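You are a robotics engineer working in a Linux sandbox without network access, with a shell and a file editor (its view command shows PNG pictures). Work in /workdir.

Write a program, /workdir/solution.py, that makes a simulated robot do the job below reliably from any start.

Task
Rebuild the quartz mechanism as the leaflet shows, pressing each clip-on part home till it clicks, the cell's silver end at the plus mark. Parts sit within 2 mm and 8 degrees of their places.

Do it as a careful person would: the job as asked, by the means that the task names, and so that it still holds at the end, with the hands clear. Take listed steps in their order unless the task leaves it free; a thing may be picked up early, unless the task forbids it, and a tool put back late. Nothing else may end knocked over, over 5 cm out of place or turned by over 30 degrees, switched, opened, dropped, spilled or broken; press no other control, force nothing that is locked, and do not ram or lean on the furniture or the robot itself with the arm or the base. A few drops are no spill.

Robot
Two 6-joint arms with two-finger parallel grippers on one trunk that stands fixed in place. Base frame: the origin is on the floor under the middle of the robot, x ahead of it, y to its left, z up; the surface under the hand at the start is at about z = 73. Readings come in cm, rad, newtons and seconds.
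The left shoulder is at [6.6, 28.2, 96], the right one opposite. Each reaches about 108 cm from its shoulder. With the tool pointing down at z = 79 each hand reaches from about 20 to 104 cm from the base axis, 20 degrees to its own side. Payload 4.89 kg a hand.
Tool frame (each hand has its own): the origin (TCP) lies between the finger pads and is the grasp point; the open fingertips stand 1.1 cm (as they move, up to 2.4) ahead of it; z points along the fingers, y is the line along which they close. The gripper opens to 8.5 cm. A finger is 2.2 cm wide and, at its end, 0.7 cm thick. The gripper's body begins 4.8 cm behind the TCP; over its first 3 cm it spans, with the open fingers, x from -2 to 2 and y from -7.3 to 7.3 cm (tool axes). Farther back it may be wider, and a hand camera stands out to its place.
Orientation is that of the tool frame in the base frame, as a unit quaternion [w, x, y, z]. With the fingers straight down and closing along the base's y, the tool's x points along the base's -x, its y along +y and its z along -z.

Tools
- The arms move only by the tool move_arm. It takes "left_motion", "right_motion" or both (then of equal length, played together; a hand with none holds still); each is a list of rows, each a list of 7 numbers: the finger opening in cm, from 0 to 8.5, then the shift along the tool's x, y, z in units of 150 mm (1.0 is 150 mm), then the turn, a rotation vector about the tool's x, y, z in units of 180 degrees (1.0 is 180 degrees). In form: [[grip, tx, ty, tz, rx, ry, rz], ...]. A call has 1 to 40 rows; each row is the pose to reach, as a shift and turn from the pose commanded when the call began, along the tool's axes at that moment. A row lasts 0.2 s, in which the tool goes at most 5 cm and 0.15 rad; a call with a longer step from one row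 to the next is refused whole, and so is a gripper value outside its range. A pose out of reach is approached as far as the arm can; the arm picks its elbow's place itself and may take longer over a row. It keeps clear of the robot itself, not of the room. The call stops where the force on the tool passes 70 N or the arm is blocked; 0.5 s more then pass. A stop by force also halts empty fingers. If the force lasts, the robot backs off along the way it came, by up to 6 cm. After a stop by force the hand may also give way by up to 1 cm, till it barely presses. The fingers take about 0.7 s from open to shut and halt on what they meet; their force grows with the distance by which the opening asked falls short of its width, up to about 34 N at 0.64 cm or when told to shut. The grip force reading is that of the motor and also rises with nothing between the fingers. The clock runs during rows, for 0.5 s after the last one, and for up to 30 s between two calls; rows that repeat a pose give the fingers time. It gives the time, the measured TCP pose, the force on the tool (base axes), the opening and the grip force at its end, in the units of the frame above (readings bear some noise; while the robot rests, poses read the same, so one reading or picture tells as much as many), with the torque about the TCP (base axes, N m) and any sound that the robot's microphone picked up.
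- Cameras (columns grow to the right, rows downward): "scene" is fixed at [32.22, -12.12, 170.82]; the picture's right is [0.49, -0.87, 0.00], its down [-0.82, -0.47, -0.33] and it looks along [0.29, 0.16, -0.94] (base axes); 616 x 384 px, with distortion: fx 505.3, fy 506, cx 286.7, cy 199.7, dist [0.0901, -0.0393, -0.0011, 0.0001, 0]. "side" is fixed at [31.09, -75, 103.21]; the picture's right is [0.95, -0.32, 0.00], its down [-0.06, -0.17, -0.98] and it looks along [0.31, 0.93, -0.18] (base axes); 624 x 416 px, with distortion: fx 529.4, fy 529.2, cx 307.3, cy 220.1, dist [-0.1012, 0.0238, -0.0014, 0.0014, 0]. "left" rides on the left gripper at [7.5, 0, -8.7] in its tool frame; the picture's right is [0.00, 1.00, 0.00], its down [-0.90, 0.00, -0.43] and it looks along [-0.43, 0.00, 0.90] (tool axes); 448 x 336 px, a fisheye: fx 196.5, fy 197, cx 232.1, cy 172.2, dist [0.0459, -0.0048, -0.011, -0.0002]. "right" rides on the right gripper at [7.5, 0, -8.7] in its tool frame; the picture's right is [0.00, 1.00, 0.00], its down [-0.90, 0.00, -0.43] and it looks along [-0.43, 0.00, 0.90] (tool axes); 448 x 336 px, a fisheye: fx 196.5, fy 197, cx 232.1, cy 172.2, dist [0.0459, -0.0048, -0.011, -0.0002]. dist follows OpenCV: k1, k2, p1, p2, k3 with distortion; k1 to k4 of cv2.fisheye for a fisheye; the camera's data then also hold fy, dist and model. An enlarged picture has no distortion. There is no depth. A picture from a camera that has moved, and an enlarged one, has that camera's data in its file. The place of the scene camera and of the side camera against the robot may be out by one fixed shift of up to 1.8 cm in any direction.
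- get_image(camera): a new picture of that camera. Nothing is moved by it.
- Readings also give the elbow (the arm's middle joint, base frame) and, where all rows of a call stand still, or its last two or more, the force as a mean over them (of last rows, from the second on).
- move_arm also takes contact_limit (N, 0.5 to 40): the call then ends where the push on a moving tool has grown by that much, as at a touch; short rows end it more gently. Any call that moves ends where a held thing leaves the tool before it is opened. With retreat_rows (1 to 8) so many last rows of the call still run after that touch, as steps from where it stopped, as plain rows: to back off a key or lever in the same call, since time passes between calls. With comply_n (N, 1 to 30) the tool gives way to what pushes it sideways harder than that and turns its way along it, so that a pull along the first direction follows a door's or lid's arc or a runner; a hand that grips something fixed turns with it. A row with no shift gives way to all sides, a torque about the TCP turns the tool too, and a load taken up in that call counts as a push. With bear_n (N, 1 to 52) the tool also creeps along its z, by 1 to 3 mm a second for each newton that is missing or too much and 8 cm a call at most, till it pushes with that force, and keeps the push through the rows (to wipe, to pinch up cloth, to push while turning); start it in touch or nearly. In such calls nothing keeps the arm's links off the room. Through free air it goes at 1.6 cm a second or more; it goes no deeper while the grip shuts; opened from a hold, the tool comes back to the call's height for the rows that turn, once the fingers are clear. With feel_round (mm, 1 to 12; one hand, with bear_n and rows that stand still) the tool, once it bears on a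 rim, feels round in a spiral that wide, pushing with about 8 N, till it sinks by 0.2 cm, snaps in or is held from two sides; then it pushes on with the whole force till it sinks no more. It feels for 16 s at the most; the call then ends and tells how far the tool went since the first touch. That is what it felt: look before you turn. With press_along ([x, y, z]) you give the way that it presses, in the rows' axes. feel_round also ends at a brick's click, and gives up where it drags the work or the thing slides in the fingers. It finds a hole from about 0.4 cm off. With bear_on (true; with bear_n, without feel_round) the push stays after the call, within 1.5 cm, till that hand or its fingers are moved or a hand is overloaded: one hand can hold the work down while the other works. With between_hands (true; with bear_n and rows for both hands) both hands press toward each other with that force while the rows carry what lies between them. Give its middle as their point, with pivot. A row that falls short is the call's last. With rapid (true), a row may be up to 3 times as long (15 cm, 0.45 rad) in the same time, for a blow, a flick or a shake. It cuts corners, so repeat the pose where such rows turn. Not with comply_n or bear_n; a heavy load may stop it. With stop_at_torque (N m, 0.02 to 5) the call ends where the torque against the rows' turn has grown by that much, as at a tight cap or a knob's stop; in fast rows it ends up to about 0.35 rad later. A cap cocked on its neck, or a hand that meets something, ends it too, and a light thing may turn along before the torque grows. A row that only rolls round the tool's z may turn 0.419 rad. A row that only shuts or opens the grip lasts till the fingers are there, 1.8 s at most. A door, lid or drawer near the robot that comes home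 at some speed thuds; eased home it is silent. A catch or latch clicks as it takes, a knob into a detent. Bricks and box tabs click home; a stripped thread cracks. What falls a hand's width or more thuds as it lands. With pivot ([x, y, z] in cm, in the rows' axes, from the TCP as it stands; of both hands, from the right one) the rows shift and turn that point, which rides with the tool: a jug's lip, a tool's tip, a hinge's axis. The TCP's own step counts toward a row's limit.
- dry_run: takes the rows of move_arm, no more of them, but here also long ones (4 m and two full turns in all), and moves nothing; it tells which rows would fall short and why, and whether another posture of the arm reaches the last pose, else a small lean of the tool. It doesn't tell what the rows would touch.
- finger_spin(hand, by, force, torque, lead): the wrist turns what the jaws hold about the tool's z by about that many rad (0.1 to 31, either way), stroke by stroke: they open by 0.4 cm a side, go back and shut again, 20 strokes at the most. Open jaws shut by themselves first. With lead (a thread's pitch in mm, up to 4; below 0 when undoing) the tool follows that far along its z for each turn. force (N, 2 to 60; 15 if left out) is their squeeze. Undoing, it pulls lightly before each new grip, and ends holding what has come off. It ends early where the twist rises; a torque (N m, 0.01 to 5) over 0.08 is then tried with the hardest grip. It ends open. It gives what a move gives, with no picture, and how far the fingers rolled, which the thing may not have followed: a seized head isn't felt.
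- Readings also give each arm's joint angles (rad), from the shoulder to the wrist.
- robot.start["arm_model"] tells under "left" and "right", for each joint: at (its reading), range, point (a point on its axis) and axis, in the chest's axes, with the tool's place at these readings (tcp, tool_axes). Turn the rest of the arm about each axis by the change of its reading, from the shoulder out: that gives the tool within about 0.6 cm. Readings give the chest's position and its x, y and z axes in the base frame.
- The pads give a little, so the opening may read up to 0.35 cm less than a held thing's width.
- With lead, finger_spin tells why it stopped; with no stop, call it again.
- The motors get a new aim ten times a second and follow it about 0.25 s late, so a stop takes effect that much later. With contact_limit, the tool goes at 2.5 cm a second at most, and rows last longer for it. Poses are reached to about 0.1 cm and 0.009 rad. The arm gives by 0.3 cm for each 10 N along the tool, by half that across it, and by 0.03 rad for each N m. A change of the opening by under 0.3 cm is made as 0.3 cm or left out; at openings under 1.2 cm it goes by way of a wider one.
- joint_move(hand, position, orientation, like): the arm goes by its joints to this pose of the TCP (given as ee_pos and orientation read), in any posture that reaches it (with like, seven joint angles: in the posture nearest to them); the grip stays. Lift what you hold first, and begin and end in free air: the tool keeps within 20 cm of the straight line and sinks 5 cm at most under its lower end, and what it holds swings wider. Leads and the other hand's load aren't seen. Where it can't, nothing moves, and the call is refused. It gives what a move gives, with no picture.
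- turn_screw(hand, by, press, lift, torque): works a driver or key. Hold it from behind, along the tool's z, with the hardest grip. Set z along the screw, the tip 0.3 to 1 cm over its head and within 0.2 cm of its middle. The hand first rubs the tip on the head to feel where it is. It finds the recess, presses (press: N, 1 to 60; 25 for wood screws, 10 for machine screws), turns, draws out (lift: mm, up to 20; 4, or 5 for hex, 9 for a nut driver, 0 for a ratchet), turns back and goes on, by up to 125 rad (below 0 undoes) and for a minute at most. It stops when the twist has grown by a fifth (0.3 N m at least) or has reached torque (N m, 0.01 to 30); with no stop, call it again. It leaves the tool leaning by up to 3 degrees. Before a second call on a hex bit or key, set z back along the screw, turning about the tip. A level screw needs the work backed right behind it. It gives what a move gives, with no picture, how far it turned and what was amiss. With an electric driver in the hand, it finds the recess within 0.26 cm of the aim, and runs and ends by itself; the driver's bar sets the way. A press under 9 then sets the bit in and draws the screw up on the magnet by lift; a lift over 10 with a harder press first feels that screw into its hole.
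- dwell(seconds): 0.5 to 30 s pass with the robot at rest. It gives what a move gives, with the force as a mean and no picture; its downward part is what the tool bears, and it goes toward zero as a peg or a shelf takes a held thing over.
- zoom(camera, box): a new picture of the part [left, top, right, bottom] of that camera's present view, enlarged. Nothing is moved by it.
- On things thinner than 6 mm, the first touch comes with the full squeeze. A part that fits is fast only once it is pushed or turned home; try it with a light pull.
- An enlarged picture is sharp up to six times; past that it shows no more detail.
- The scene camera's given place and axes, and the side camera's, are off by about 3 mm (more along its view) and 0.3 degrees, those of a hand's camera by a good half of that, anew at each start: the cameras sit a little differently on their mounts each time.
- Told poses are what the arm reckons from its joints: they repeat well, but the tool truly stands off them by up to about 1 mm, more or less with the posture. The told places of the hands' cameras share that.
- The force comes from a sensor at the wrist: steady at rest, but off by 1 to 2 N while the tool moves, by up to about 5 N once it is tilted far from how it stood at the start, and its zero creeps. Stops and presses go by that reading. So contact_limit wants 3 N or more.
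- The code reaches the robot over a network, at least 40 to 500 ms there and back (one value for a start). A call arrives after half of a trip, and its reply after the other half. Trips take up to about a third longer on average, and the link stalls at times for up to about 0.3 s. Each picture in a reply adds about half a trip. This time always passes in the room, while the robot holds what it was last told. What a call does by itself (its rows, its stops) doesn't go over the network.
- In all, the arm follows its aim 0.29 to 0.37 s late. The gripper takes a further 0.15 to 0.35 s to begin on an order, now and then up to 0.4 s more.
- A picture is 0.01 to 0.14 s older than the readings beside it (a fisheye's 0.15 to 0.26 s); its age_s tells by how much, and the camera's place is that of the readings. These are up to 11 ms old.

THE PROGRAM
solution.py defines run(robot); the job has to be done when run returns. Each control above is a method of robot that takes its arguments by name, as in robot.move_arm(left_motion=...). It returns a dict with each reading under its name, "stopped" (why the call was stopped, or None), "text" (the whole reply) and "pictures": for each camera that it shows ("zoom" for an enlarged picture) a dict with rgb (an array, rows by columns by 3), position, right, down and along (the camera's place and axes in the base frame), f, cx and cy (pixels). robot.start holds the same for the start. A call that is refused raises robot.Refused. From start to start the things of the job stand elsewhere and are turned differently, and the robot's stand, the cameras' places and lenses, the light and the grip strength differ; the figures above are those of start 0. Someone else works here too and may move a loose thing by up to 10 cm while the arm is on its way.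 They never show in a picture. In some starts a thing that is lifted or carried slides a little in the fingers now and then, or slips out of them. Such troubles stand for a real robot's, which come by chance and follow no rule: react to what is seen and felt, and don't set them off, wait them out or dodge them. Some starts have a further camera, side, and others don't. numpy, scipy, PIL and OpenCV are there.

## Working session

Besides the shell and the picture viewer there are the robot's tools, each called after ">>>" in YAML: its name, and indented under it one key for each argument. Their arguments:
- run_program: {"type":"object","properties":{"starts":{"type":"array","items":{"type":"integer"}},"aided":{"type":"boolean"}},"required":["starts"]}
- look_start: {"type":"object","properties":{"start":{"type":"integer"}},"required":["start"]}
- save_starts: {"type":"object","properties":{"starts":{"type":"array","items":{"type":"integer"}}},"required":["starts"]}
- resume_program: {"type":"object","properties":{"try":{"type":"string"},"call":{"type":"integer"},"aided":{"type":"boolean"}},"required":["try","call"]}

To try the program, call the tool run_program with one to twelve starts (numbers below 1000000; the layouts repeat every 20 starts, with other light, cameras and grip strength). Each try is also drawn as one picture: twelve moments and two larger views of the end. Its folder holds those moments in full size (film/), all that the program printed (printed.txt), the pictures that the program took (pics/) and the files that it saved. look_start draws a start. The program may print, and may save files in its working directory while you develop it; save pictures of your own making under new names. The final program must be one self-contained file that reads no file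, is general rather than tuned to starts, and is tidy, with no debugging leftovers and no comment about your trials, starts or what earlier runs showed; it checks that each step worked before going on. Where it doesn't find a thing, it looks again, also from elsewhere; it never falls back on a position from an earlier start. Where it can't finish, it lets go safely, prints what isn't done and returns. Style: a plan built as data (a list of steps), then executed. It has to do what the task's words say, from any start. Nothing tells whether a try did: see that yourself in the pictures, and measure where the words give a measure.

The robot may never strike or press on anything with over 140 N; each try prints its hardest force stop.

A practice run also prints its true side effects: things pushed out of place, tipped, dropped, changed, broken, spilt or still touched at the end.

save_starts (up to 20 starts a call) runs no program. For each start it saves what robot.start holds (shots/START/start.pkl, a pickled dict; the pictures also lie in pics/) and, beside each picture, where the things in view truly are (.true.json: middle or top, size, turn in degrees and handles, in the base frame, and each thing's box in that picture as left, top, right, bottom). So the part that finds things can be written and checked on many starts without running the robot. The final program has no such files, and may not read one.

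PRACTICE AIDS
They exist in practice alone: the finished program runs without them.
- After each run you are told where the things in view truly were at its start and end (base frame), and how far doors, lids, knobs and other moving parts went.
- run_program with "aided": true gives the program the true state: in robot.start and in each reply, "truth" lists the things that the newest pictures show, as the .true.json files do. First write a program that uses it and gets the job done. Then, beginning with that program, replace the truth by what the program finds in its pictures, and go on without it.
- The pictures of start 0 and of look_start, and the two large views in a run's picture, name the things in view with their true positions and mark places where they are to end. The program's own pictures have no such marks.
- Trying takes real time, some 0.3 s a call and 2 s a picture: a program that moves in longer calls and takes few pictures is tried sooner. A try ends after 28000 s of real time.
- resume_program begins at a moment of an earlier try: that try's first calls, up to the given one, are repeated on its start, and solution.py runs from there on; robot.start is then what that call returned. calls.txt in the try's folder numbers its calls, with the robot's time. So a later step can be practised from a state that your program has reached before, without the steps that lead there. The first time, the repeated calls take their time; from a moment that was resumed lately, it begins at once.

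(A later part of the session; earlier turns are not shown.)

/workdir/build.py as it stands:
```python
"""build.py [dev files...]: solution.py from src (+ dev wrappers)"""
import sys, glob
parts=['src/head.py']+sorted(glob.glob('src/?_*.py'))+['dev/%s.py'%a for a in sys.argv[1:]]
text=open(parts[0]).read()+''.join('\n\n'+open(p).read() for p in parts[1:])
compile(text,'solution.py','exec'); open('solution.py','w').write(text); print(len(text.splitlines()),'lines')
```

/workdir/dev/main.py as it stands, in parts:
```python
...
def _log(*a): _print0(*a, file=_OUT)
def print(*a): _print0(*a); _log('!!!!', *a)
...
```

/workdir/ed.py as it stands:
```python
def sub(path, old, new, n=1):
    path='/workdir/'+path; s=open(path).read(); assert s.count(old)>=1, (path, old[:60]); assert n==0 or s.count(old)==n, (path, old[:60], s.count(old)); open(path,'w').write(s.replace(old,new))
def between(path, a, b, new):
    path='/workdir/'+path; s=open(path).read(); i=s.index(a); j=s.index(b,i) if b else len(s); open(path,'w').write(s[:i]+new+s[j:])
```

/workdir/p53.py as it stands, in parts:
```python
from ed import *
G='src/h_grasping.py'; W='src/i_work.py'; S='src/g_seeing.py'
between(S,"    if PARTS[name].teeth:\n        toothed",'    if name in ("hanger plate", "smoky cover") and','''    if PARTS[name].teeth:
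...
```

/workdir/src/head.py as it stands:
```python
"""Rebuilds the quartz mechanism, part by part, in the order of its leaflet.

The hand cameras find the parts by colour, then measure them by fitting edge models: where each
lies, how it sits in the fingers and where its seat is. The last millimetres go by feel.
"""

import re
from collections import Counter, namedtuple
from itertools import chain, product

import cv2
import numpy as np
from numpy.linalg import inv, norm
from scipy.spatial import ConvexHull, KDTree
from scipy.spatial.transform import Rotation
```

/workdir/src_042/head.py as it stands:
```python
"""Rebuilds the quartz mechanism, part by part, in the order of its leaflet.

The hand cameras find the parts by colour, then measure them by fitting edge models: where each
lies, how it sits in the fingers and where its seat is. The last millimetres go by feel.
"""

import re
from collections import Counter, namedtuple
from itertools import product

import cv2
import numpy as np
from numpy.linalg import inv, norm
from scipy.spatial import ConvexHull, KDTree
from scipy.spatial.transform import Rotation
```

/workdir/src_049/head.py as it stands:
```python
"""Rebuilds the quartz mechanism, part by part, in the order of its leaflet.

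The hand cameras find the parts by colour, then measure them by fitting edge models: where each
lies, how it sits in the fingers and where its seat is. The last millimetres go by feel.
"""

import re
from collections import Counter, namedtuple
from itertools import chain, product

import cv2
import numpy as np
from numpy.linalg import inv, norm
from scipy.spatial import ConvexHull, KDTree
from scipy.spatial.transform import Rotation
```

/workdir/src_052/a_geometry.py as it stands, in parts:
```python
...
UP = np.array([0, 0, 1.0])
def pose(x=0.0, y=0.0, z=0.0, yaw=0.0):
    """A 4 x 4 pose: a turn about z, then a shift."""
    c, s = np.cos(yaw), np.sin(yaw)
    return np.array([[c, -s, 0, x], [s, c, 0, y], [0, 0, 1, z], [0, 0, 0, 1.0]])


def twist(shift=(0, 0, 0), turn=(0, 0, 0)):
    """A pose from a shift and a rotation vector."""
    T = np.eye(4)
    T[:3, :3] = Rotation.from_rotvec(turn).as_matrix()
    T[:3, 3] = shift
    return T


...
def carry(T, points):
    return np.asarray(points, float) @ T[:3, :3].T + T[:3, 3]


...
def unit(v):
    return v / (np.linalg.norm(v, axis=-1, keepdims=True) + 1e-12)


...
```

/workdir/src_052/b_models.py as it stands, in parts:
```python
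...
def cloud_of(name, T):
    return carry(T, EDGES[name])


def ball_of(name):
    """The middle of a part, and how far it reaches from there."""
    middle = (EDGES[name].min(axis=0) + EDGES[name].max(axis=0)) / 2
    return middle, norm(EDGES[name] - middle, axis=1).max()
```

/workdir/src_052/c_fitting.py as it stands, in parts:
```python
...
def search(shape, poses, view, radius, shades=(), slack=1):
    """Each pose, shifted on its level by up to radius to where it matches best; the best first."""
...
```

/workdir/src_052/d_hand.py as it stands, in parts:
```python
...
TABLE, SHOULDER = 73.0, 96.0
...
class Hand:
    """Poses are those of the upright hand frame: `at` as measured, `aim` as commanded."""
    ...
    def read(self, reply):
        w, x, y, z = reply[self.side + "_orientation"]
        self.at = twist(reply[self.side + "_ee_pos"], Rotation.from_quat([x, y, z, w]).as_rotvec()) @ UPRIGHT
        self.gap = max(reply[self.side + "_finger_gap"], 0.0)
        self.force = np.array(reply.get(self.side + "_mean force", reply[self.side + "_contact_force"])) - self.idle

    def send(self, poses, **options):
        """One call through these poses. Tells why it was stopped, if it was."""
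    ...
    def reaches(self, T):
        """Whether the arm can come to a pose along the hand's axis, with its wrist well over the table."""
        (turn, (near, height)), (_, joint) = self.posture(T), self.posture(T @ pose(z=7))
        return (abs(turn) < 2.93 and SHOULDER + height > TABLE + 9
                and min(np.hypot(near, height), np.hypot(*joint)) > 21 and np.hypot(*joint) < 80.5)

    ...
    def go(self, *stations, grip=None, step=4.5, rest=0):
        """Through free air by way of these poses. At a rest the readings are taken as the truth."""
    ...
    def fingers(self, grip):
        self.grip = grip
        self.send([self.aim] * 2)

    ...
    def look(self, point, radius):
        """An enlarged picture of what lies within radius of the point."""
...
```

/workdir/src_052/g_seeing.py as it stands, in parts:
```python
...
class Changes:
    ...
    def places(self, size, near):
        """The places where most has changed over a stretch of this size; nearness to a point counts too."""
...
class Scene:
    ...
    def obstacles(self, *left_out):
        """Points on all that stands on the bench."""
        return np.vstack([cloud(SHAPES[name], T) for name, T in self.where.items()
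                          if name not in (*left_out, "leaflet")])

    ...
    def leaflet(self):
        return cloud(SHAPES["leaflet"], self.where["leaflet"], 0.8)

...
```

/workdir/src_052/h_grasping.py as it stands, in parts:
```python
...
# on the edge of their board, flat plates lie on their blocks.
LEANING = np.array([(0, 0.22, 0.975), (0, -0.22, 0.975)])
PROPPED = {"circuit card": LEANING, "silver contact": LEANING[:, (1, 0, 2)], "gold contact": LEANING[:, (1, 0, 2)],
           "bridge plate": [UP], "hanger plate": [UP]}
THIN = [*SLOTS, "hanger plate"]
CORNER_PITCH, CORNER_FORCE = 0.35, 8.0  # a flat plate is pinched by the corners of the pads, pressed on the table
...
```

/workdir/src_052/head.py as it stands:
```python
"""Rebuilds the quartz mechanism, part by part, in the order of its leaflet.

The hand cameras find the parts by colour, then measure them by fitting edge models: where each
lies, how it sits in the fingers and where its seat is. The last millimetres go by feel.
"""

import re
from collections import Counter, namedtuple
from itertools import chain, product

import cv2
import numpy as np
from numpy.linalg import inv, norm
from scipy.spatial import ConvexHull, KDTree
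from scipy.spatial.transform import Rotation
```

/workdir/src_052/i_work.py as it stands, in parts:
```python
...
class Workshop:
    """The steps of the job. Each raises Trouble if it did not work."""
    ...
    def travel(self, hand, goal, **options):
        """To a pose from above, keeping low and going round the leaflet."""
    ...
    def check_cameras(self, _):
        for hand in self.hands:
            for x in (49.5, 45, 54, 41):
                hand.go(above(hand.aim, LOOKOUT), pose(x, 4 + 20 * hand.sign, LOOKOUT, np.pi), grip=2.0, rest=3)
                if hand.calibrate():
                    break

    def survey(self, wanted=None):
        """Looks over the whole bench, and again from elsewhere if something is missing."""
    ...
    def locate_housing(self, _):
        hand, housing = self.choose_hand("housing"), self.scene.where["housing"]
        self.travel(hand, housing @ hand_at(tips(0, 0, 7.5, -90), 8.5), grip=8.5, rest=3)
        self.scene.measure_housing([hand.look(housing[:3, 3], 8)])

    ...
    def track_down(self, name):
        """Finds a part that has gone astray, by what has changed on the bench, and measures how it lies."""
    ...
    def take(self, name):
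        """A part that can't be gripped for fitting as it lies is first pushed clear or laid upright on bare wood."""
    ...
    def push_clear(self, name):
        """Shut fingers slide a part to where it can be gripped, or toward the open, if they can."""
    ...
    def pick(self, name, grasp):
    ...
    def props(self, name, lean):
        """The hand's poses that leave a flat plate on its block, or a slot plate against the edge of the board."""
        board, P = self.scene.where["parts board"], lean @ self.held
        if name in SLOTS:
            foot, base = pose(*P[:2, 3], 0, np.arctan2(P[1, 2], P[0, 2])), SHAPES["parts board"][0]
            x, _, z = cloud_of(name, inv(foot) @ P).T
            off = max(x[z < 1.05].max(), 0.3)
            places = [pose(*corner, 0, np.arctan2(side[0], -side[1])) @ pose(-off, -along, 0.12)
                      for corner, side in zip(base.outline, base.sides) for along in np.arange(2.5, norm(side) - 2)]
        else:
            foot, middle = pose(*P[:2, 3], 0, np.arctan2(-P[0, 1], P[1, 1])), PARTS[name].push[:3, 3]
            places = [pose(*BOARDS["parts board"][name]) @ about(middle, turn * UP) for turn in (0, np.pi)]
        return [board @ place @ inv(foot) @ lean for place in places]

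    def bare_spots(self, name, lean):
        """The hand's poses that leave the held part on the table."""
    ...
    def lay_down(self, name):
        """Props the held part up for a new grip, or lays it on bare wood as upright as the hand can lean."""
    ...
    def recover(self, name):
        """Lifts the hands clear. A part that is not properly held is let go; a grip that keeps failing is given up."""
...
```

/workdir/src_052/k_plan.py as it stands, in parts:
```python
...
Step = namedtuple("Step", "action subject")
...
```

```bash
cd /workdir; diff src_042/i_work.py src/i_work.py | grep -n -i -B3 -A25 "def props" | head -80; grep -n "def props" -A16 src_042/i_work.py; grep -l "PROP" runs/*/log.txt | tr '\n' ' '
```

```text
242:    def props(self, name, lean):
243-        """The hand's poses that leave a flat plate on its block, or a slot plate against the edge of the board."""
244-        board, P = self.scene.where["parts board"], lean @ self.held
245-        if name in SLOTS:
246-            foot, base = pose(*P[:2, 3], 0, np.arctan2(P[1, 2], P[0, 2])), SHAPES["parts board"][0]
247-            places = [pose(*corner, 0, np.arctan2(side[0], -side[1])) @ pose(-0.45, -along)
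248-                      for corner, side in zip(base.outline, base.sides) for along in np.arange(2.5, norm(side) - 2)]
249-        else:
250-            foot, middle = pose(*P[:2, 3], 0, np.arctan2(-P[0, 1], P[1, 1])), PARTS[name].push[:3, 3]
251-            places = [pose(*BOARDS["parts board"][name]) @ about(middle, turn * UP) for turn in (0, np.pi)]
252-        return [board @ place @ inv(foot) @ lean for place in places]
253-
254-    def lay_down(self, name):
255-        """Props the held part up for a new grip, or lays it on bare wood as upright as the hand can lean."""
256-        hand, scene, (_, midway, _), (middle, size) = self.hand, self.scene, self.before, ball_of(name)
257-        _, lean, propped = laying(name, self.held, self.grasp.width)
258-        things = np.vstack([scene.obstacles(name), scene.leaflet()])
runs/042_start0/log.txt runs/042_start2/log.txt runs/042_start4/log.txt runs/042_start6/log.txt runs/043_start61/log.txt runs/049_start0/log.txt runs/049_start2/log.txt runs/049_start4/log.txt runs/049_start6/log.txt runs/049_start7/log.txt runs/051_start8/log.txt runs/052_start15/log.txt runs/052_start18/log.txt runs/052_start3/log.txt runs/052_start5/log.txt runs/052_start9/log.txt 
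```

```bash
cd /workdir; cat > pr.py <<'E'
import sys,glob,re
for f in sorted(glob.glob('runs/0[4-9]*/log.txt')):
    L=open(f).read().splitlines()
    for i,l in enumerate(L):
        if 'PROP' in l and ('card' in l or 'contact' in l):
            g=next(x for x in L[i::-1] if 'GRASP' in x and 'merit' in x and ' w ' in x)
            pre=next(x for x in L[i::-1] if 'LOCATE' in x and float(re.search(r'sup (\S+)',x)[1])>0.6)
            nxt=next((x for x in L[i:] if 'LOCATE' in x),'')
            con=next((x for x in L[i:] if 'con3.0' in x),'')
            m=re.search(r'TRUE \(\[.*?\], (\d+)\)',nxt)
            t=re.search(r'tilt (\d+)',nxt)
            print(f.split('/')[1], re.sub(r'\s+',' ',l)[4:].replace('circuit ','').replace(' contact','').replace('PROP ',''),'| from',re.search(r'tilt (\d+)',pre)[1],re.search(r'w (\S+)',g)[1],'L' if 'light True' in g else '',re.search(r'pitch (\S+)',g)[1],'|', 'touch' if 'stopped' in con else '', '=>',m[1] if m else t and '~'+t[1])
E
python3 pr.py; grep -n "SLOTS *=" -A12 src/b_models.py; grep -n '"circuit card"\|"silver contact"\|"parts board"\|def contact_shape\|CONTACT' src/b_models.py
```

```text
042_start0  card cost 0.15 pitch 24 roll 0 tilt 12 drop 0.00 | from 77 3.80  -41 | touch => 27
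042_start0  card cost 0.15 pitch 24 roll 0 tilt 12 drop -0.00 | from 76 3.80  -40 | touch => 27
042_start0  card cost 0.24 pitch 36 roll 0 tilt 12 drop 0.05 | from 76 3.80  -28 |  => 27
042_start0  gold cost 0.16 pitch 36 roll 0 tilt 12 drop 0.00 | from 0 1.20  -42 | touch => 85
042_start0  gold cost 0.16 pitch -36 roll 0 tilt 12 drop 0.00 | from 84 1.20  36 |  => 17
042_start2  gold cost 0.16 pitch 36 roll 0 tilt 12 drop -0.00 | from 84 1.20  -36 | touch => 90
042_start4  silver cost 0.35 pitch -54 roll 14 tilt 14 drop 0.00 | from 90 0.13  30 | touch => 90
042_start6  card cost 0.16 pitch 36 roll 0 tilt 12 drop -0.00 | from 77 3.80  -29 |  => 27
042_start6  silver cost 0.16 pitch 36 roll 0 tilt 12 drop 0.00 | from 84 1.20  -36 | touch => 25
042_start6  silver cost 0.16 pitch 36 roll 0 tilt 12 drop -0.00 | from 52 1.20  -4 |  => 85
042_start6  silver cost 0.20 pitch 24 roll 0 tilt 12 drop 0.03 | from 84 1.20  -48 |  => 23
042_start6  gold cost 0.18 pitch -36 roll 0 tilt 12 drop 0.01 | from 84 1.20  36 |  => 21
042_start6  gold cost 0.15 pitch 24 roll 0 tilt 12 drop -0.00 | from 84 1.20  -48 |  => 85
042_start6  gold cost 0.74 pitch -48 roll 0 tilt 12 drop 0.37 | from 84 1.20  24 |  => 12
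043_start61  card cost 0.21 pitch 36 roll 0 tilt 12 drop 0.03 | from 77 3.80  -29 |  => None
049_start0  card cost 0.15 pitch 24 roll 0 tilt 12 drop 0.00 | from 77 3.80 L -41 |  => 13
049_start0  silver cost 0.15 pitch 24 roll 0 tilt 12 drop 0.00 | from 84 1.20 L -48 | touch => 14
049_start0  silver cost 0.14 pitch -12 roll 0 tilt 12 drop -0.00 | from 84 1.20  -42 |  => 90
049_start0  silver cost 0.16 pitch 36 roll 0 tilt 12 drop -0.00 | from 90 1.20 L -42 |  => 12
049_start0  gold cost 0.16 pitch -36 roll 0 tilt 12 drop -0.00 | from 84 1.20 L 36 |  => 15
049_start2  card cost 0.24 pitch -36 roll 0 tilt 12 drop 0.05 | from 77 3.80  29 |  => 90
049_start2  card cost 0.22 pitch -48 roll 12 tilt 12 drop -0.00 | from 90 0.17 L -40 |  => 90
049_start2  gold cost 0.15 pitch 24 roll 0 tilt 12 drop 0.00 | from 84 1.20 L -48 | touch => 85
049_start2  gold cost 0.15 pitch 24 roll 0 tilt 12 drop 0.00 | from 84 1.20 L -48 | touch => 85
049_start2  gold cost 0.17 pitch -36 roll 0 tilt 12 drop 0.01 | from 84 1.20 L 36 | touch => 85
049_start2  gold cost 0.16 pitch 36 roll 0 tilt 12 drop -0.00 | from 86 1.20 L -38 | touch => 85
049_start2  gold cost 0.15 pitch 24 roll 0 tilt 12 drop 0.00 | from 84 1.20 L -48 | touch => 85
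049_start2  gold cost 0.16 pitch -36 roll 0 tilt 12 drop 0.00 | from 84 1.20 L 36 | touch => 85
049_start2  gold cost 0.16 pitch -36 roll 0 tilt 12 drop -0.00 | from 84 1.20 L 36 | touch => 85
049_start2  gold cost 0.15 pitch 24 roll 0 tilt 12 drop 0.00 | from 84 1.20 L -48 | touch => 85
049_start2  gold cost 0.16 pitch -36 roll 0 tilt 12 drop -0.00 | from 84 1.20 L 36 | touch => 85
049_start4  card cost 0.15 pitch 24 roll 0 tilt 12 drop -0.00 | from 77 3.80  -41 |  => 27
049_start4  silver cost 0.15 pitch 24 roll 0 tilt 12 drop -0.00 | from 84 1.20 L -48 | touch => 27
049_start4  silver cost 0.13 pitch -0 roll 0 tilt 12 drop -0.00 | from 27 1.20  15 |  => 85
049_start4  silver cost 0.16 pitch -36 roll 0 tilt 12 drop -0.00 | from 84 1.20 L 36 | touch => 85
049_start4  silver cost 0.16 pitch 36 roll 0 tilt 12 drop 0.00 | from 86 1.20 L -38 |  => 85
049_start4  silver cost 0.16 pitch -36 roll 0 tilt 12 drop -0.00 | from 86 1.20 L 36 |  => 18
049_start4  gold cost 0.15 pitch 24 roll 0 tilt 12 drop 0.00 | from 84 1.20 L -48 |  => 16
049_start6  silver cost 0.17 pitch 36 roll 0 tilt 12 drop 0.00 | from 84 1.20 L -36 |  => 13
049_start6  silver cost 0.14 pitch -12 roll 0 tilt 12 drop 0.00 | from 13 1.20  -37 |  => 90
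049_start6  silver cost 0.16 pitch 36 roll 0 tilt 12 drop 0.00 | from 90 1.20 L -42 |  => 22
049_start6  silver cost 0.16 pitch 36 roll 0 tilt 12 drop 0.00 | from 90 1.20 L -42 |  => 90
049_start6  silver cost 0.15 pitch 24 roll 0 tilt 12 drop 0.00 | from 90 1.20 L -48 |  => 90
049_start6  gold cost 0.15 pitch 24 roll 0 tilt 12 drop 0.00 | from 84 1.20 L -48 |  => 13
049_start7  card cost 0.22 pitch 36 roll 0 tilt 12 drop 0.04 | from 77 3.80  -29 |  => 14
049_start7  gold cost 0.15 pitch 24 roll 0 tilt 12 drop -0.00 | from 84 1.20 L -48 |  => 14
051_start8  card cost 0.16 pitch -36 roll 0 tilt 12 drop 0.00 | from 76 3.80  28 |  => 90
051_start8  silver cost 0.15 pitch -0 roll 18 tilt 14 drop -0.00 | from 8 7.60  10 |  => 14
051_start8  silver cost 0.16 pitch -0 roll 18 tilt 14 drop -0.00 | from 13 0.13  0 |  => 90
051_start8  gold cost 0.18 pitch -0 roll -18 tilt 15 drop 0.00 | from 13 0.13  0 | touch => 90
052_start15  card cost 0.27 pitch 36 roll 0 tilt 12 drop 0.07 | from 90 3.80 L -42 |  => 90
052_start15  card cost 0.29 pitch 36 roll 0 tilt 12 drop 0.09 | from 90 3.80 L -42 |  => 90
052_start15  silver cost 0.20 pitch 36 roll 0 tilt 12 drop 0.02 | from 90 1.20 L -42 |  => 90
052_start15  silver cost 0.18 pitch 36 roll 0 tilt 12 drop 0.01 | from 90 1.20 L -42 | touch => 85
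052_start15  silver cost 0.16 pitch -36 roll 0 tilt 12 drop -0.00 | from 84 1.20 L 36 |  => 16
052_start18  card cost 0.15 pitch 24 roll 0 tilt 12 drop 0.00 | from 77 3.80  -41 |  => 13
052_start18  gold cost 0.15 pitch 24 roll 0 tilt 12 drop 0.00 | from 64 1.20  -28 |  => 14
052_start3  card cost 0.29 pitch 36 roll 0 tilt 12 drop 0.09 | from 90 3.80 L -42 |  => 90
052_start3  card cost 0.30 pitch 36 roll 0 tilt 12 drop 0.09 | from 90 3.80 L -42 |  => 90
052_start3  card cost 0.38 pitch 36 roll 0 tilt 12 drop 0.15 | from 90 3.80 L -42 |  => 90
052_start3  card cost 0.26 pitch 36 roll 0 tilt 12 drop 0.06 | from 90 3.80 L -42 |  => 29
052_start3  gold cost 0.15 pitch 24 roll 0 tilt 12 drop 0.00 | from 84 1.20 L -48 |  => 90
052_start3  gold cost 0.17 pitch 36 roll 0 tilt 12 drop 0.01 | from 90 1.20 L -42 |  => 85
052_start3  gold cost 0.15 pitch 24 roll 0 tilt 12 drop 0.00 | from 84 1.20 L -48 |  => 20
052_start5  card cost 0.15 pitch 24 roll 0 tilt 12 drop 0.00 | from 77 3.80  -41 |  => 27
052_start5  silver cost 0.29 pitch 36 roll 0 tilt 12 drop 0.08 | from 84 1.20 L -36 |  => 12
052_start5  silver cost 0.14 pitch -12 roll 0 tilt 12 drop -0.00 | from 13 1.20  -11 | touch => 90
052_start5  silver cost 0.16 pitch 36 roll 0 tilt 12 drop 0.00 | from 90 1.20 L -42 |  => 85
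052_start5  silver cost 0.35 pitch 36 roll 0 tilt 12 drop 0.12 | from 84 1.20 L -36 |  => 85
052_start5  gold cost 0.39 pitch 36 roll 0 tilt 12 drop 0.15 | from 84 1.20 L -36 |  => 13
052_start9  card cost 0.29 pitch -60 roll -12 tilt 12 drop -0.00 | from 90 0.17  30 |  => 76
052_start9  card cost 0.15 pitch 24 roll 0 tilt 12 drop 0.00 | from 77 3.80  -41 |  => 27
052_start9  silver cost 0.25 pitch 36 roll 0 tilt 12 drop 0.05 | from 90 1.20 L -42 |  => 90
052_start9  silver cost 0.16 pitch 36 roll 0 tilt 12 drop 0.00 | from 90 1.20 L -42 |  => 85
052_start9  gold cost 0.31 pitch 36 roll 0 tilt 12 drop 0.10 | from 87 1.20 L -38 |  => 10
135:SLOTS = {"circuit card": socket(-1.99, 1.99, -0.15, 0.15, 0.39, 0.38, 0, 0.65),
136-         "gold contact": socket(-0.135, 0.135, -0.665, 0.665, 0.395, 0.4, 0, 0.65),
137-         "silver contact": socket(-0.135, 0.135, -0.665, 0.665, 0.395, 0.4, 0, 0.65)}
138-JIG = [box(-7.2, 7.2, -5.35, 5.35, -FLOOR_HEIGHT, -0.9), box(-5.04, 5.04, -4.75, 4.84, -0.9, 0),
139-       *(box(x, x + 1.7, y, y + 1.7, -0.9, 0.1) for x in (-5.55, 3.85) for y in (-5.3, 3.6))]
140-SHAPES.update({
141-    "housing": HOUSING + JIG,
142-    "leaflet": [box(-21, 21, 0.58 * z, 0.58 * z + 1, z - 1, z) for z in np.arange(1, 28, 1.5)],
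143-    "parts board": [box(-9.9, 9.9, -8.53, 8.53, 0, 1)]
144-    + [Post(x, y, 0.2, 1, 2.2) for x in (-6.35, -2.75) for y in (-5.0, -6.9)]
145-    + [box(*block, 1, 1.86) for block in (
146-        (-8.0, -3.35, 3.5, 6.1), (1.15, 1.92, 3.55, 6.5), (1.92, 2.65, 3.45, 4.62), (6.45, 8.25, 3.85, 6.05),
147-        (-8.17, -7.56, -2.45, 0.55), (-5.09, -0.33, -1.5, -0.44), (2.39, 3.45, -2.07, 0.07), (6.63, 7.69, -2.07, 0.07))],
73:    "circuit card": [box(-1.9, 1.9, -0.083, 0.083, 0, 1.85)],
80:    "silver contact": [box(-0.064, 0.064, -0.6, 0.6, 0.18, 1.8)],
90:CONTACT_FOOT = [box(-0.064, 0.064, -0.6, 0.6, 0.18, 1.36)]
118:    "circuit card": slot_plate(1.9, 0.083, 1.9, [
122:    "silver contact": slot_plate(0.6, 0.064, 1.8, [DOME], np.pi / 2),
128:    "parts board": {"stator plate": (1.54, 5.47, 1.86), "copper coil": (-7.86, -0.94, 1.86),
130:                    "circuit card": (-2.71, -0.97, 1.0), "gold contact": (2.92, -1.0, 1.0),
131:                    "silver contact": (7.16, -1.0, 1.0)},
135:SLOTS = {"circuit card": socket(-1.99, 1.99, -0.15, 0.15, 0.39, 0.38, 0, 0.65),
137:         "silver contact": socket(-0.135, 0.135, -0.665, 0.665, 0.395, 0.4, 0, 0.65)}
143:    "parts board": [box(-9.9, 9.9, -8.53, 8.53, 0, 1)]
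```

```bash
cd /workdir; ls runs/052_start3/ck*.pkl | tr '\n' ' '; sed -n 105,134p src/b_models.py; grep -n "def hand_blocks" -A14 src/*.py | cut -d- -f3-; grep -n "def tip_depth" -A5 src/*.py | cut -d- -f3-; grep -n "PAD_HALF *=" src/*.py
```

```text
runs/052_start3/ck112.pkl runs/052_start3/ck134.pkl runs/052_start3/ck149.pkl runs/052_start3/ck28.pkl runs/052_start3/ck307.pkl runs/052_start3/ck335.pkl runs/052_start3/ck357.pkl runs/052_start3/ck382.pkl runs/052_start3/ck403.pkl runs/052_start3/ck425.pkl runs/052_start3/ck447.pkl runs/052_start3/ck463.pkl runs/052_start3/ck496.pkl runs/052_start3/ck53.pkl runs/052_start3/ck562.pkl runs/052_start3/ck576.pkl runs/052_start3/ck609.pkl runs/052_start3/ck624.pkl runs/052_start3/ck657.pkl runs/052_start3/ck67.pkl runs/052_start3/ck690.pkl runs/052_start3/ck702.pkl runs/052_start3/ck746.pkl runs/052_start3/ck85.pkl     """A plate that stands on its tapered foot, with marks on one face."""
    foot = Prism([(0.1 - half, 0), (half - 0.1, 0), (half, 0.18), (-half, 0.18)], -0.02, 0.02, foot=False)
    return [Turned(solid, pose(yaw=yaw) @ twist(turn=(np.pi / 2, 0, 0)))
            for solid in (box(-half, half, 0.18, height, -face, face), foot, *marks)]


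# The parts as they look from any side.
ALL_ROUND = {
    **SHAPES,
    **{name: toothless(*shape) for name, shape in SHAPES.items() if "gear" in name},
    **{name: SHAPES[name] + [ring(0, 0, 0.17, 0)] for name in ("rotor", "setting wheel")},
    "copper coil": SHAPES["copper coil"] + [
        Turned(Post(0, 0, 0.47, -1.04, 1.04, rims=()), twist((0, 0, 0.7), (np.pi / 2, 0, 0)))],
    "circuit card": slot_plate(1.9, 0.083, 1.9, [
        Post(0.4, 1.15, 0.35, 0.083, 0.25, top=0.22, rims=(0,)),
        *(box(x, x + 0.3, 0.2, 0.7, 0.085, 0.085) for x in (-1.55, -1.05, 0.85, 1.35)),
        Turned(Post(0, 0, 0.13, -1.62, -0.8), twist((0, 1.35, 0.16), (0, np.pi / 2, 0)))]),
    "silver contact": slot_plate(0.6, 0.064, 1.8, [DOME], np.pi / 2),
    "gold contact": slot_plate(0.6, 0.064, 1.8, [DOME], -np.pi / 2),
}

# The boards hold these parts ready, on pegs or leaning in slots. Their frames lie on the table.
BOARDS = {
    "parts board": {"stator plate": (1.54, 5.47, 1.86), "copper coil": (-7.86, -0.94, 1.86),
                    "bridge plate": (-6.05, 5.01, 1.86), "hanger plate": (7.34, 4.15, 1.86),
                    "circuit card": (-2.71, -0.97, 1.0), "gold contact": (2.92, -1.0, 1.0),
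                    "silver contact": (7.16, -1.0, 1.0)},
    "gear board": {"blue gear": (-5.5, 2.84, 1.86), "red gear": (5.5, 2.84, 1.86),
                   "green gear": (0.0, -2.75, 1.86)},
}
src/b_models.py:194:def hand_blocks(shut, opened):
    """The room that a hand takes while its fingers move: (back, front, near, far, low, high) for each side."""
    tip = -tip_depth(shut)
    return [(-PAD_HALF, PAD_HALF, shut / 2, opened / 2 + 0.72, tip, tip + 3.2),
            (-0.8, 0.8, shut / 2, opened / 2 + 1.35, tip + 0.6, tip + 3.2),
            (-1.6, 1.6, -1, opened / 2 + 2.4, tip + 3.2, 4), (-2, 2, -1, 7.3, 4, 8), (-4, 4, -1, 4.5, 7.5, 18),
            (-6.5, 11, -1, 2, 7, 13), (-6.5, 6.5, -1, 6.5, 18, 24)]


def clearance(points, hand, shut, opened):
    """The room that points leave to a hand that comes along its axis and moves its fingers."""
    x, y, z = carry(inv(hand), points).T
    y, room = np.abs(y), np.inf
    for back, front, near, far, low, _ in hand_blocks(shut, opened):
        beyond = np.array([back - x, x - front, near - y, y - far, low - z])
src/b_models.py:157:def tip_depth(gap):
    """How far below the hand's origin the fingers end; they swing on links."""
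    return np.sqrt(5.715 ** 2 - (gap / 2 - 0.575) ** 2) - 3.236


def finger_shape(gap):
```

```bash
cd /workdir; cat > dev/e9.py <<'E'
# propping test: stages are logged
RESUME = '/workdir/runs/052_start3/ck149.pkl'
def _tr(self, name, tag):
    h = self.hand; v = h.look(self.astray if self.held is None else carry(h.at @ self.held, ball_of(name)[0]), 3)
    _log('   LAY stage', tag, 'pic', v.n, [(t['centre'], t['tilt']) for t in h.robot.truth or [] if t['name'] == name])
_fing0 = Hand.fingers
def _fing(self, grip):
    fr = _sys._getframe(1)
    if fr.f_code.co_name != 'lay_down': return _fing0(self, grip)
    shop, name = fr.f_locals['self'], fr.f_locals['name']
    _tr(shop, name, 'held'); 
    if _K[0] % 2: self.send([self.aim]); self.grip = self.gap + 0.3; self.send([self.aim] * 2); _tr(shop, name, 'ajar')
    _fing0(self, grip); _tr(shop, name, 'open'); self.send([self.aim] * 15); _tr(shop, name, 'later'); _K[0] += 1
Hand.fingers, _K = _fing, [0]
def _take(self, name):
    for k in range(4):
        self.spots = []
        g = self.track_down(name)
        if not g: self.push_clear(name); continue
        if g.usual: break
        self.pick(name, g); self.lay_down(name); _tr(self, name, 'gone')
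Workshop.take = _take
_plan0 = lambda: [None] * 3 + [Step('take', 'circuit card')]
E
python3 build.py main e9
```

```text
2370 lines
```

>>> resume_program:
  try: "052_start3"
  call: 149
  aided: true

```text
start 3: the program ran to its end; ended at 718 s after 179 calls; force stops 0; side effects: none; picture: runs/053_start3/film.png
truly, at the start (base frame, cm): stator plate middle [71.8, -19.5, 75.0], turned -101.0 degrees; copper coil middle [67.4, -8.4, 75.5], turned -101.0 degrees; rotor middle [53.1, 20.8, 73.9], turned 33.0 degrees; white gear middle [74.7, 2.7, 73.8], turned -53.0 degrees; yellow gear middle [68.2, 26.7, 73.7], turned 118.0 degrees; blue gear middle [62.4, 28.8, 75.5], turned -90.0 degrees; red gear middle [62.4, 17.8, 75.4], turned -90.0 degrees; green gear middle [56.8, 23.3, 75.4], turned -90.0 degrees; circuit card middle [66.2, -13.4, 74.9], turned -101.0 degrees; bridge plate middle [72.8, -11.8, 75.0], turned -101.0 degrees; gold contact middle [65.4, -19.0, 74.9], turned -101.0 degrees; silver contact middle [64.6, -23.2, 74.9], turned -101.0 degrees; smoky cover middle [47.7, -10.4, 74.1], turned 177.0 degrees; setting wheel middle [44.5, 9.7, 73.6], turned -17.0 degrees; hanger plate middle [70.6, -24.4, 75.0], turned -101.0 degrees; red cell middle [61.9, -27.5, 74.3], turned 91.0 degrees
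truly, at the end (base frame, cm): stator plate middle [62.6, 5.9, 74.6], turned -91.0 degrees; copper coil middle [62.6, 6.6, 75.2], turned -91.0 degrees; rotor middle [61.6, 5.4, 75.4], turned 46.0 degrees; white gear middle [74.7, 2.7, 73.8], turned -53.0 degrees; yellow gear middle [68.2, 26.7, 73.7], turned 118.0 degrees; blue gear middle [62.4, 28.8, 75.5], turned -90.0 degrees; red gear middle [62.4, 17.8, 75.4], turned -90.0 degrees; green gear middle [56.8, 23.3, 75.4], turned -90.0 degrees; circuit card middle [56.3, -20.0, 73.2], turned -99.0 degrees; bridge plate middle [72.8, -11.8, 75.0], turned -101.0 degrees; gold contact middle [65.4, -19.0, 74.9], turned -101.0 degrees; silver contact middle [64.6, -23.2, 74.9], turned -101.0 degrees; smoky cover middle [47.7, -10.4, 74.1], turned 177.0 degrees; setting wheel middle [44.5, 9.7, 73.6], turned -17.0 degrees; hanger plate middle [70.6, -24.4, 75.0], turned -101.0 degrees; red cell middle [61.8, -27.5, 74.3], turned 91.0 degrees
take (circuit card): stopped in row 10 (right hand): the held thing left the tool; the commanded pose is now the measured one
Not fitted: circuit card, white gear, yellow gear, blue gear, green gear, red gear, bridge plate, silver contact, gold contact, smoky cover, hanger plate, setting wheel, red cell
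sim time 717.5 cpu 168
```

```bash
cd /workdir; grep -n "LAY\|LOCATE\|con3.0" runs/053_start3/log.txt | cut -c1-200; ls runs/053_start3/pics | head -80 | tr '\n' ' '
```

```text
6:   LOCATE circuit card pics [153, 155, 157] around [56.2 -0.1 74.2] sup 0.97 share 1.0 at [56.18  0.03 73.09] tilt 90 TRUE ([56.2, 0.0, 73.2], 90) 25s
13: c161 t309 r n3 g0.00 con3.0 -> [56.11, -0.13, 75.62] gap 0.0 F [0.3, 0.6, 1.3] stopped in row 3 (right hand): the force on the tool changed by as much as was asked
23:   LOCATE circuit card pics [169, 171, 173] around [54.2  0.  73.2] sup 0.94 share 1.0 at [54.21 -0.   73.1 ] tilt 90 TRUE ([54.2, 0.0, 73.2], 90) 21s
30: c179 t362 r n1 g4.30 con3.0 -> [54.19, 1.07, 75.34] gap 4.35 F [0.6, 1.4, -0.7] stopped in row 1 (right hand): the force on the tool changed by as much as was asked
37:   LAY circuit card cost 0.34 PROP pitch 36 roll 0 tilt 12 drop 0.12
41:   LAY board shift [ 0.01 -0.06  0.  ] 0.1 pic 185 [([57.7, -20.2, 81.9], 48)]
45: c189 t378 r n2 g3.80 con3.0 -> [55.34, -19.82, 75.73] gap 3.81 F [0.9, 2.2, 0.8] 
46:   LAY stage held pic 190 [([57.3, -20.2, 74.2], 12)]
48:   LAY stage open pic 192 [([56.2, -20.0, 73.2], 90)]
50:   LAY stage later pic 194 [([56.2, -20.0, 73.2], 90)]
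52:   LAY at [ 57.23 -20.17  74.18] head 169
53:   LAY stage gone pic 196 [([56.2, -20.0, 73.2], 90)]
59:   LOCATE circuit card pics [200, 202, 204] around [ 57.2 -20.2  74.2] sup 0.9 share 1.0 at [ 56.15 -19.97  73.06] tilt 90 TRUE ([56.2, -20.0, 73.2], 90) 22s
66: c210 t434 r n1 g4.30 con3.0 -> [56.77, -20.13, 75.37] gap 4.29 F [0.4, -0.6, 1.1] stopped in row 1 (right hand): the force on the tool changed by as much as was asked
73:   LAY circuit card cost 0.79  pitch -30 roll 0 tilt 78 drop 0.01
88:   LOCATE circuit card pics [220, 222, 224] around [ 54.  -10.3  74.2] sup 0.78 share 1.0 at [ 53.89 -10.47  73.07] tilt 90 TRUE ([53.9, -10.4, 73.2], 90) 22s
95: c228 t493 r n3 g0.00 con3.0 -> [54.44, -9.98, 75.78] gap 0.0 F [-0.2, 0.3, 1.2] stopped in row 3 (right hand): the force on the tool changed by as much as was asked
105:   LOCATE circuit card pics [236, 238, 240] around [56.6 -9.  73.2] sup 0.85 share 1.0 at [56.54 -8.98 73.07] tilt 90 TRUE ([56.6, -8.9, 73.2], 90) 22s
112: c246 t549 r n1 g4.30 con3.0 -> [57.61, -8.81, 75.34] gap 4.35 F [-0.3, -0.8, 0.5] stopped in row 1 (right hand): the force on the tool changed by as much as was asked
119:   LAY circuit card cost 0.26 PROP pitch 36 roll 0 tilt 12 drop 0.06
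123:   LAY board shift [ 0.02 -0.01  0.  ] 0.1 pic 252 [([57.7, -20.2, 82.1], 48)]
126: c255 t562 r n2 g3.80 con3.0 -> [55.28, -19.85, 75.73] gap 3.81 F [1.0, 2.1, 0.0] 
127:   LAY stage held pic 256 [([57.2, -20.2, 74.2], 12)]
130:   LAY stage ajar pic 259 [([56.3, -20.0, 73.2], 90)]
132:   LAY stage open pic 261 [([56.3, -20.0, 73.2], 90)]
134:   LAY stage later pic 263 [([56.3, -20.0, 73.2], 90)]
136:   LAY at [ 57.16 -20.21  74.13] head 169
137:   LAY stage gone pic 265 [([56.3, -20.0, 73.2], 90)]
143:   LOCATE circuit card pics [269, 271, 273] around [ 57.2 -20.2  74.1] sup 0.83 share 1.0 at [ 56.27 -20.01  73.06] tilt 90 TRUE ([56.3, -20.0, 73.2], 90) 21s
150: c279 t620 r n1 g4.30 con3.0 -> [55.08, -19.76, 75.33] gap 4.32 F [0.6, 2.6, 0.5] stopped in row 1 (right hand): the force on the tool changed by as much as was asked
158:   LAY circuit card cost 0.78  pitch -30 roll 0 tilt 102 drop 0.00
167: c288 t638 r n2 g3.80 con3.0 -> [50.23, -0.06, 75.81] gap 3.78 F [-0.1, 0.1, 2.1] 
168:   LAY stage held pic 289 [([50.3, 0.7, 73.4], 101)]
170:   LAY stage open pic 291 [([50.3, 0.6, 73.2], 90)]
172:   LAY stage later pic 293 [([50.3, 0.6, 73.2], 90)]
174:   LAY at [50.24  0.69 73.43] head 90
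175:   LAY stage gone pic 295 [([50.3, 0.6, 73.2], 90)]
181:   LOCATE circuit card pics [299, 301, 303] around [50.2  0.7 73.4] sup 0.85 share 1.0 at [50.19  0.6  73.09] tilt 90 TRUE ([50.3, 0.6, 73.2], 90) 21s
188: c309 t692 r n1 g4.30 con3.0 -> [50.13, 1.65, 75.34] gap 4.35 F [0.1, 1.9, -1.3] stopped in row 1 (right hand): the force on the tool changed by as much as was asked
195:   LAY circuit card cost 0.29 PROP pitch 36 roll 0 tilt 12 drop 0.08
199:   LAY board shift [ 0.01 -0.09  0.  ] 0.4 pic 315 [([57.8, -20.1, 82.1], 48)]
202: c318 t707 r n2 g3.80 con3.0 -> [55.3, -19.87, 75.78] gap 3.81 F [0.7, 2.2, 0.2] 
203:   LAY stage held pic 319 [([57.2, -20.2, 74.2], 12)]
206:   LAY stage ajar pic 322 [([56.3, -20.0, 73.2], 90)]
208:   LAY stage open pic 324 [([56.3, -20.0, 73.2], 90)]
210:   LAY stage later pic 326 [([56.3, -20.0, 73.2], 90)]
212:   LAY at [ 57.17 -20.21  74.19] head 170
213:   LAY stage gone pic 328 [([56.3, -20.0, 73.2], 90)]
181_zoom.json 181_zoom.png 183_zoom.json 183_zoom.png 185_zoom.json 185_zoom.png 187_zoom.json 187_zoom.png 199_zoom.json 199_zoom.png 201_zoom.json 201_zoom.png 203_zoom.json 203_zoom.png 205_zoom.json 205_zoom.png 216_zoom.json 216_zoom.png 218_zoom.json 218_zoom.png 224_zoom.json 224_zoom.png 226_zoom.json 226_zoom.png 228_zoom.json 228_zoom.png 230_zoom.json 230_zoom.png 232_zoom.json 232_zoom.png 234_zoom.json 234_zoom.png 237_zoom.json 237_zoom.png 239_zoom.json 239_zoom.png 250_zoom.json 250_zoom.png 254_zoom.json 254_zoom.png 257_zoom.json 257_zoom.png 259_zoom.json 259_zoom.png 261_zoom.json 261_zoom.png 272_zoom.json 272_zoom.png 274_zoom.json 274_zoom.png 276_zoom.json 276_zoom.png 279_zoom.json 279_zoom.png 290_zoom.json 290_zoom.png 292_zoom.json 292_zoom.png 296_zoom.json 296_zoom.png 299_zoom.json 299_zoom.png 301_zoom.json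 301_zoom.png 303_zoom.json 303_zoom.png 305_zoom.json 305_zoom.png 308_zoom.json 308_zoom.png 310_zoom.json 310_zoom.png 312_zoom.json 312_zoom.png 314_zoom.json 314_zoom.png 326_zoom.json 326_zoom.png 331_zoom.json 331_zoom.png 
```

```bash
cd /workdir; python3 - <<'E'
from ed import *
between('src/h_grasping.py','LEANING = np.array','THIN = [', '''FACES = {"circuit card": (0, -1, 0), "silver contact": (1, 0, 0), "gold contact": (-1, 0, 0)}
PROPPED = {**{name: [unit(UP + lean * np.array(face)) for lean in (-0.2, 0.07)] for name, face in FACES.items()},
           "bridge plate": [UP], "hanger plate": [UP]}
''')
sub('src/i_work.py','''            off = max(x[z < 1.05].max(), 0.3)
''','''            off = x[z < 1.05].max() + 0.04
''')
sub('src/i_work.py','pose(-off, -along, 0.12)','pose(-off, -along, 0.04)')
E
sed -n 8,18p src/h_grasping.py; cat ed.py; grep -n "DOME *=" src/*.py
cat > dev/e10.py <<'E'
# propping test: plates are laid flat on purpose, again and again
_sar0 = search_all_round
def search_all_round(shape, middle, size, views, places, count):
    return [] if places[0, 2] > TABLE + 1 else _sar0(shape, middle, size, views, places[places[:, 2] < TABLE + 1.3], count)
def _flatten(self, name, back):
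    h = self.hand; face = np.array(FACES[name], float)
    spots = [T for T in self.bare_spots(name, np.eye(4)) if h.reaches(T)]; things = np.vstack([self.scene.obstacles(name), self.scene.leaflet()])[::3]
    T = max(spots, key=lambda T: min(norm(things[:, :2] - T[:2, 3], axis=1).min(), 7) - .05 * norm(T[:2, 3] - self.before[1][:2]) + .3 * _rnd.random())
    for roll in (.5, -.5):
        P = T @ twist(turn=(roll, 0, 0))
        if ((P @ self.held)[2, :3] @ face > 0) == back: break
    P = pose(z=TABLE + .7 - cloud_of(name, P @ self.held)[:, 2].min()) @ P
    self.travel(h, pose(z=2) @ P); h.go(P, rest=1); self.astray, self.held = carry(h.at @ self.held, ball_of(name)[0]), None
    h.fingers(1.0); h.go(pose(z=4) @ P, step=.7); self.failed, self.spots, self.laid = [], [], None
import random as _random
_rnd = _random.Random(1)
def _run0(robot):
    shop = Workshop(robot); shop.check_cameras(0); shop.survey(); shop.locate_housing(0)
    names = NAMES[int(abs(sum(robot.start['pictures']['scene']['position'])) * 1000) % len(NAMES):] + NAMES
    for name in names[:2]:
        t0 = _time.time(); k = 0
        while _time.time() - t0 < CAP:
            try:
                shop.take(name); _log('!!!! x (x): TAKEN', name)
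                if _time.time() - t0 > CAP - 100: break
                _flatten(shop, name, BACK[k % len(BACK)]); k += 1
            except (Trouble, robot.Refused) as e:
                _log('!!!! x (x):', e); shop.recover(name)
        if shop.held is not None: _flatten(shop, name, True)
        shop.astray = shop.held = shop.laid = None; shop.failed, shop.spots, shop.misses = [], [], 0
        if _time.time() - _T0 > TOTAL: break
_track0 = Workshop.track_down
def _track(self, name):
    if _time.time() - _T0 > TOTAL + 100: raise SystemExit
    return _track0(self, name)
Workshop.track_down = _track
NAMES, BACK, CAP, TOTAL = ['circuit card', 'silver contact', 'gold contact'], [True, True, False], 450, 800
E
python3 build.py main e10
```

```text
Laying = namedtuple("Laying", "cost pose propped")

# The parts that are propped up to be gripped anew, and what in them points up then: slot plates lean
# on the edge of their board, flat plates lie on their blocks.
FACES = {"circuit card": (0, -1, 0), "silver contact": (1, 0, 0), "gold contact": (-1, 0, 0)}
PROPPED = {**{name: [unit(UP + lean * np.array(face)) for lean in (-0.2, 0.07)] for name, face in FACES.items()},
           "bridge plate": [UP], "hanger plate": [UP]}
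THIN = [*SLOTS, "hanger plate"]
CORNER_PITCH, CORNER_FORCE = 0.35, 8.0  # a flat plate is pinched by the corners of the pads, pressed on the table
LEANS = np.array([twist(turn=(0, pitch, 0)) @ twist(turn=(roll, 0, 0))
                  for pitch in np.radians(range(-66, 43, 6)) for roll in np.radians(range(-42, 43, 6))])
def sub(path, old, new, n=1):
    path='/workdir/'+path; s=open(path).read(); assert s.count(old)>=1, (path, old[:60]); assert n==0 or s.count(old)==n, (path, old[:60], s.count(old)); open(path,'w').write(s.replace(old,new))
def between(path, a, b, new):
    path='/workdir/'+path; s=open(path).read(); i=s.index(a); j=s.index(b,i) if b else len(s); open(path,'w').write(s[:i]+new+s[j:])
src/b_models.py:91:DOME = Post(0, 1.23, 0.35, 0.064, 0.16, top=0.08, rims=(0,))
2384 lines
```

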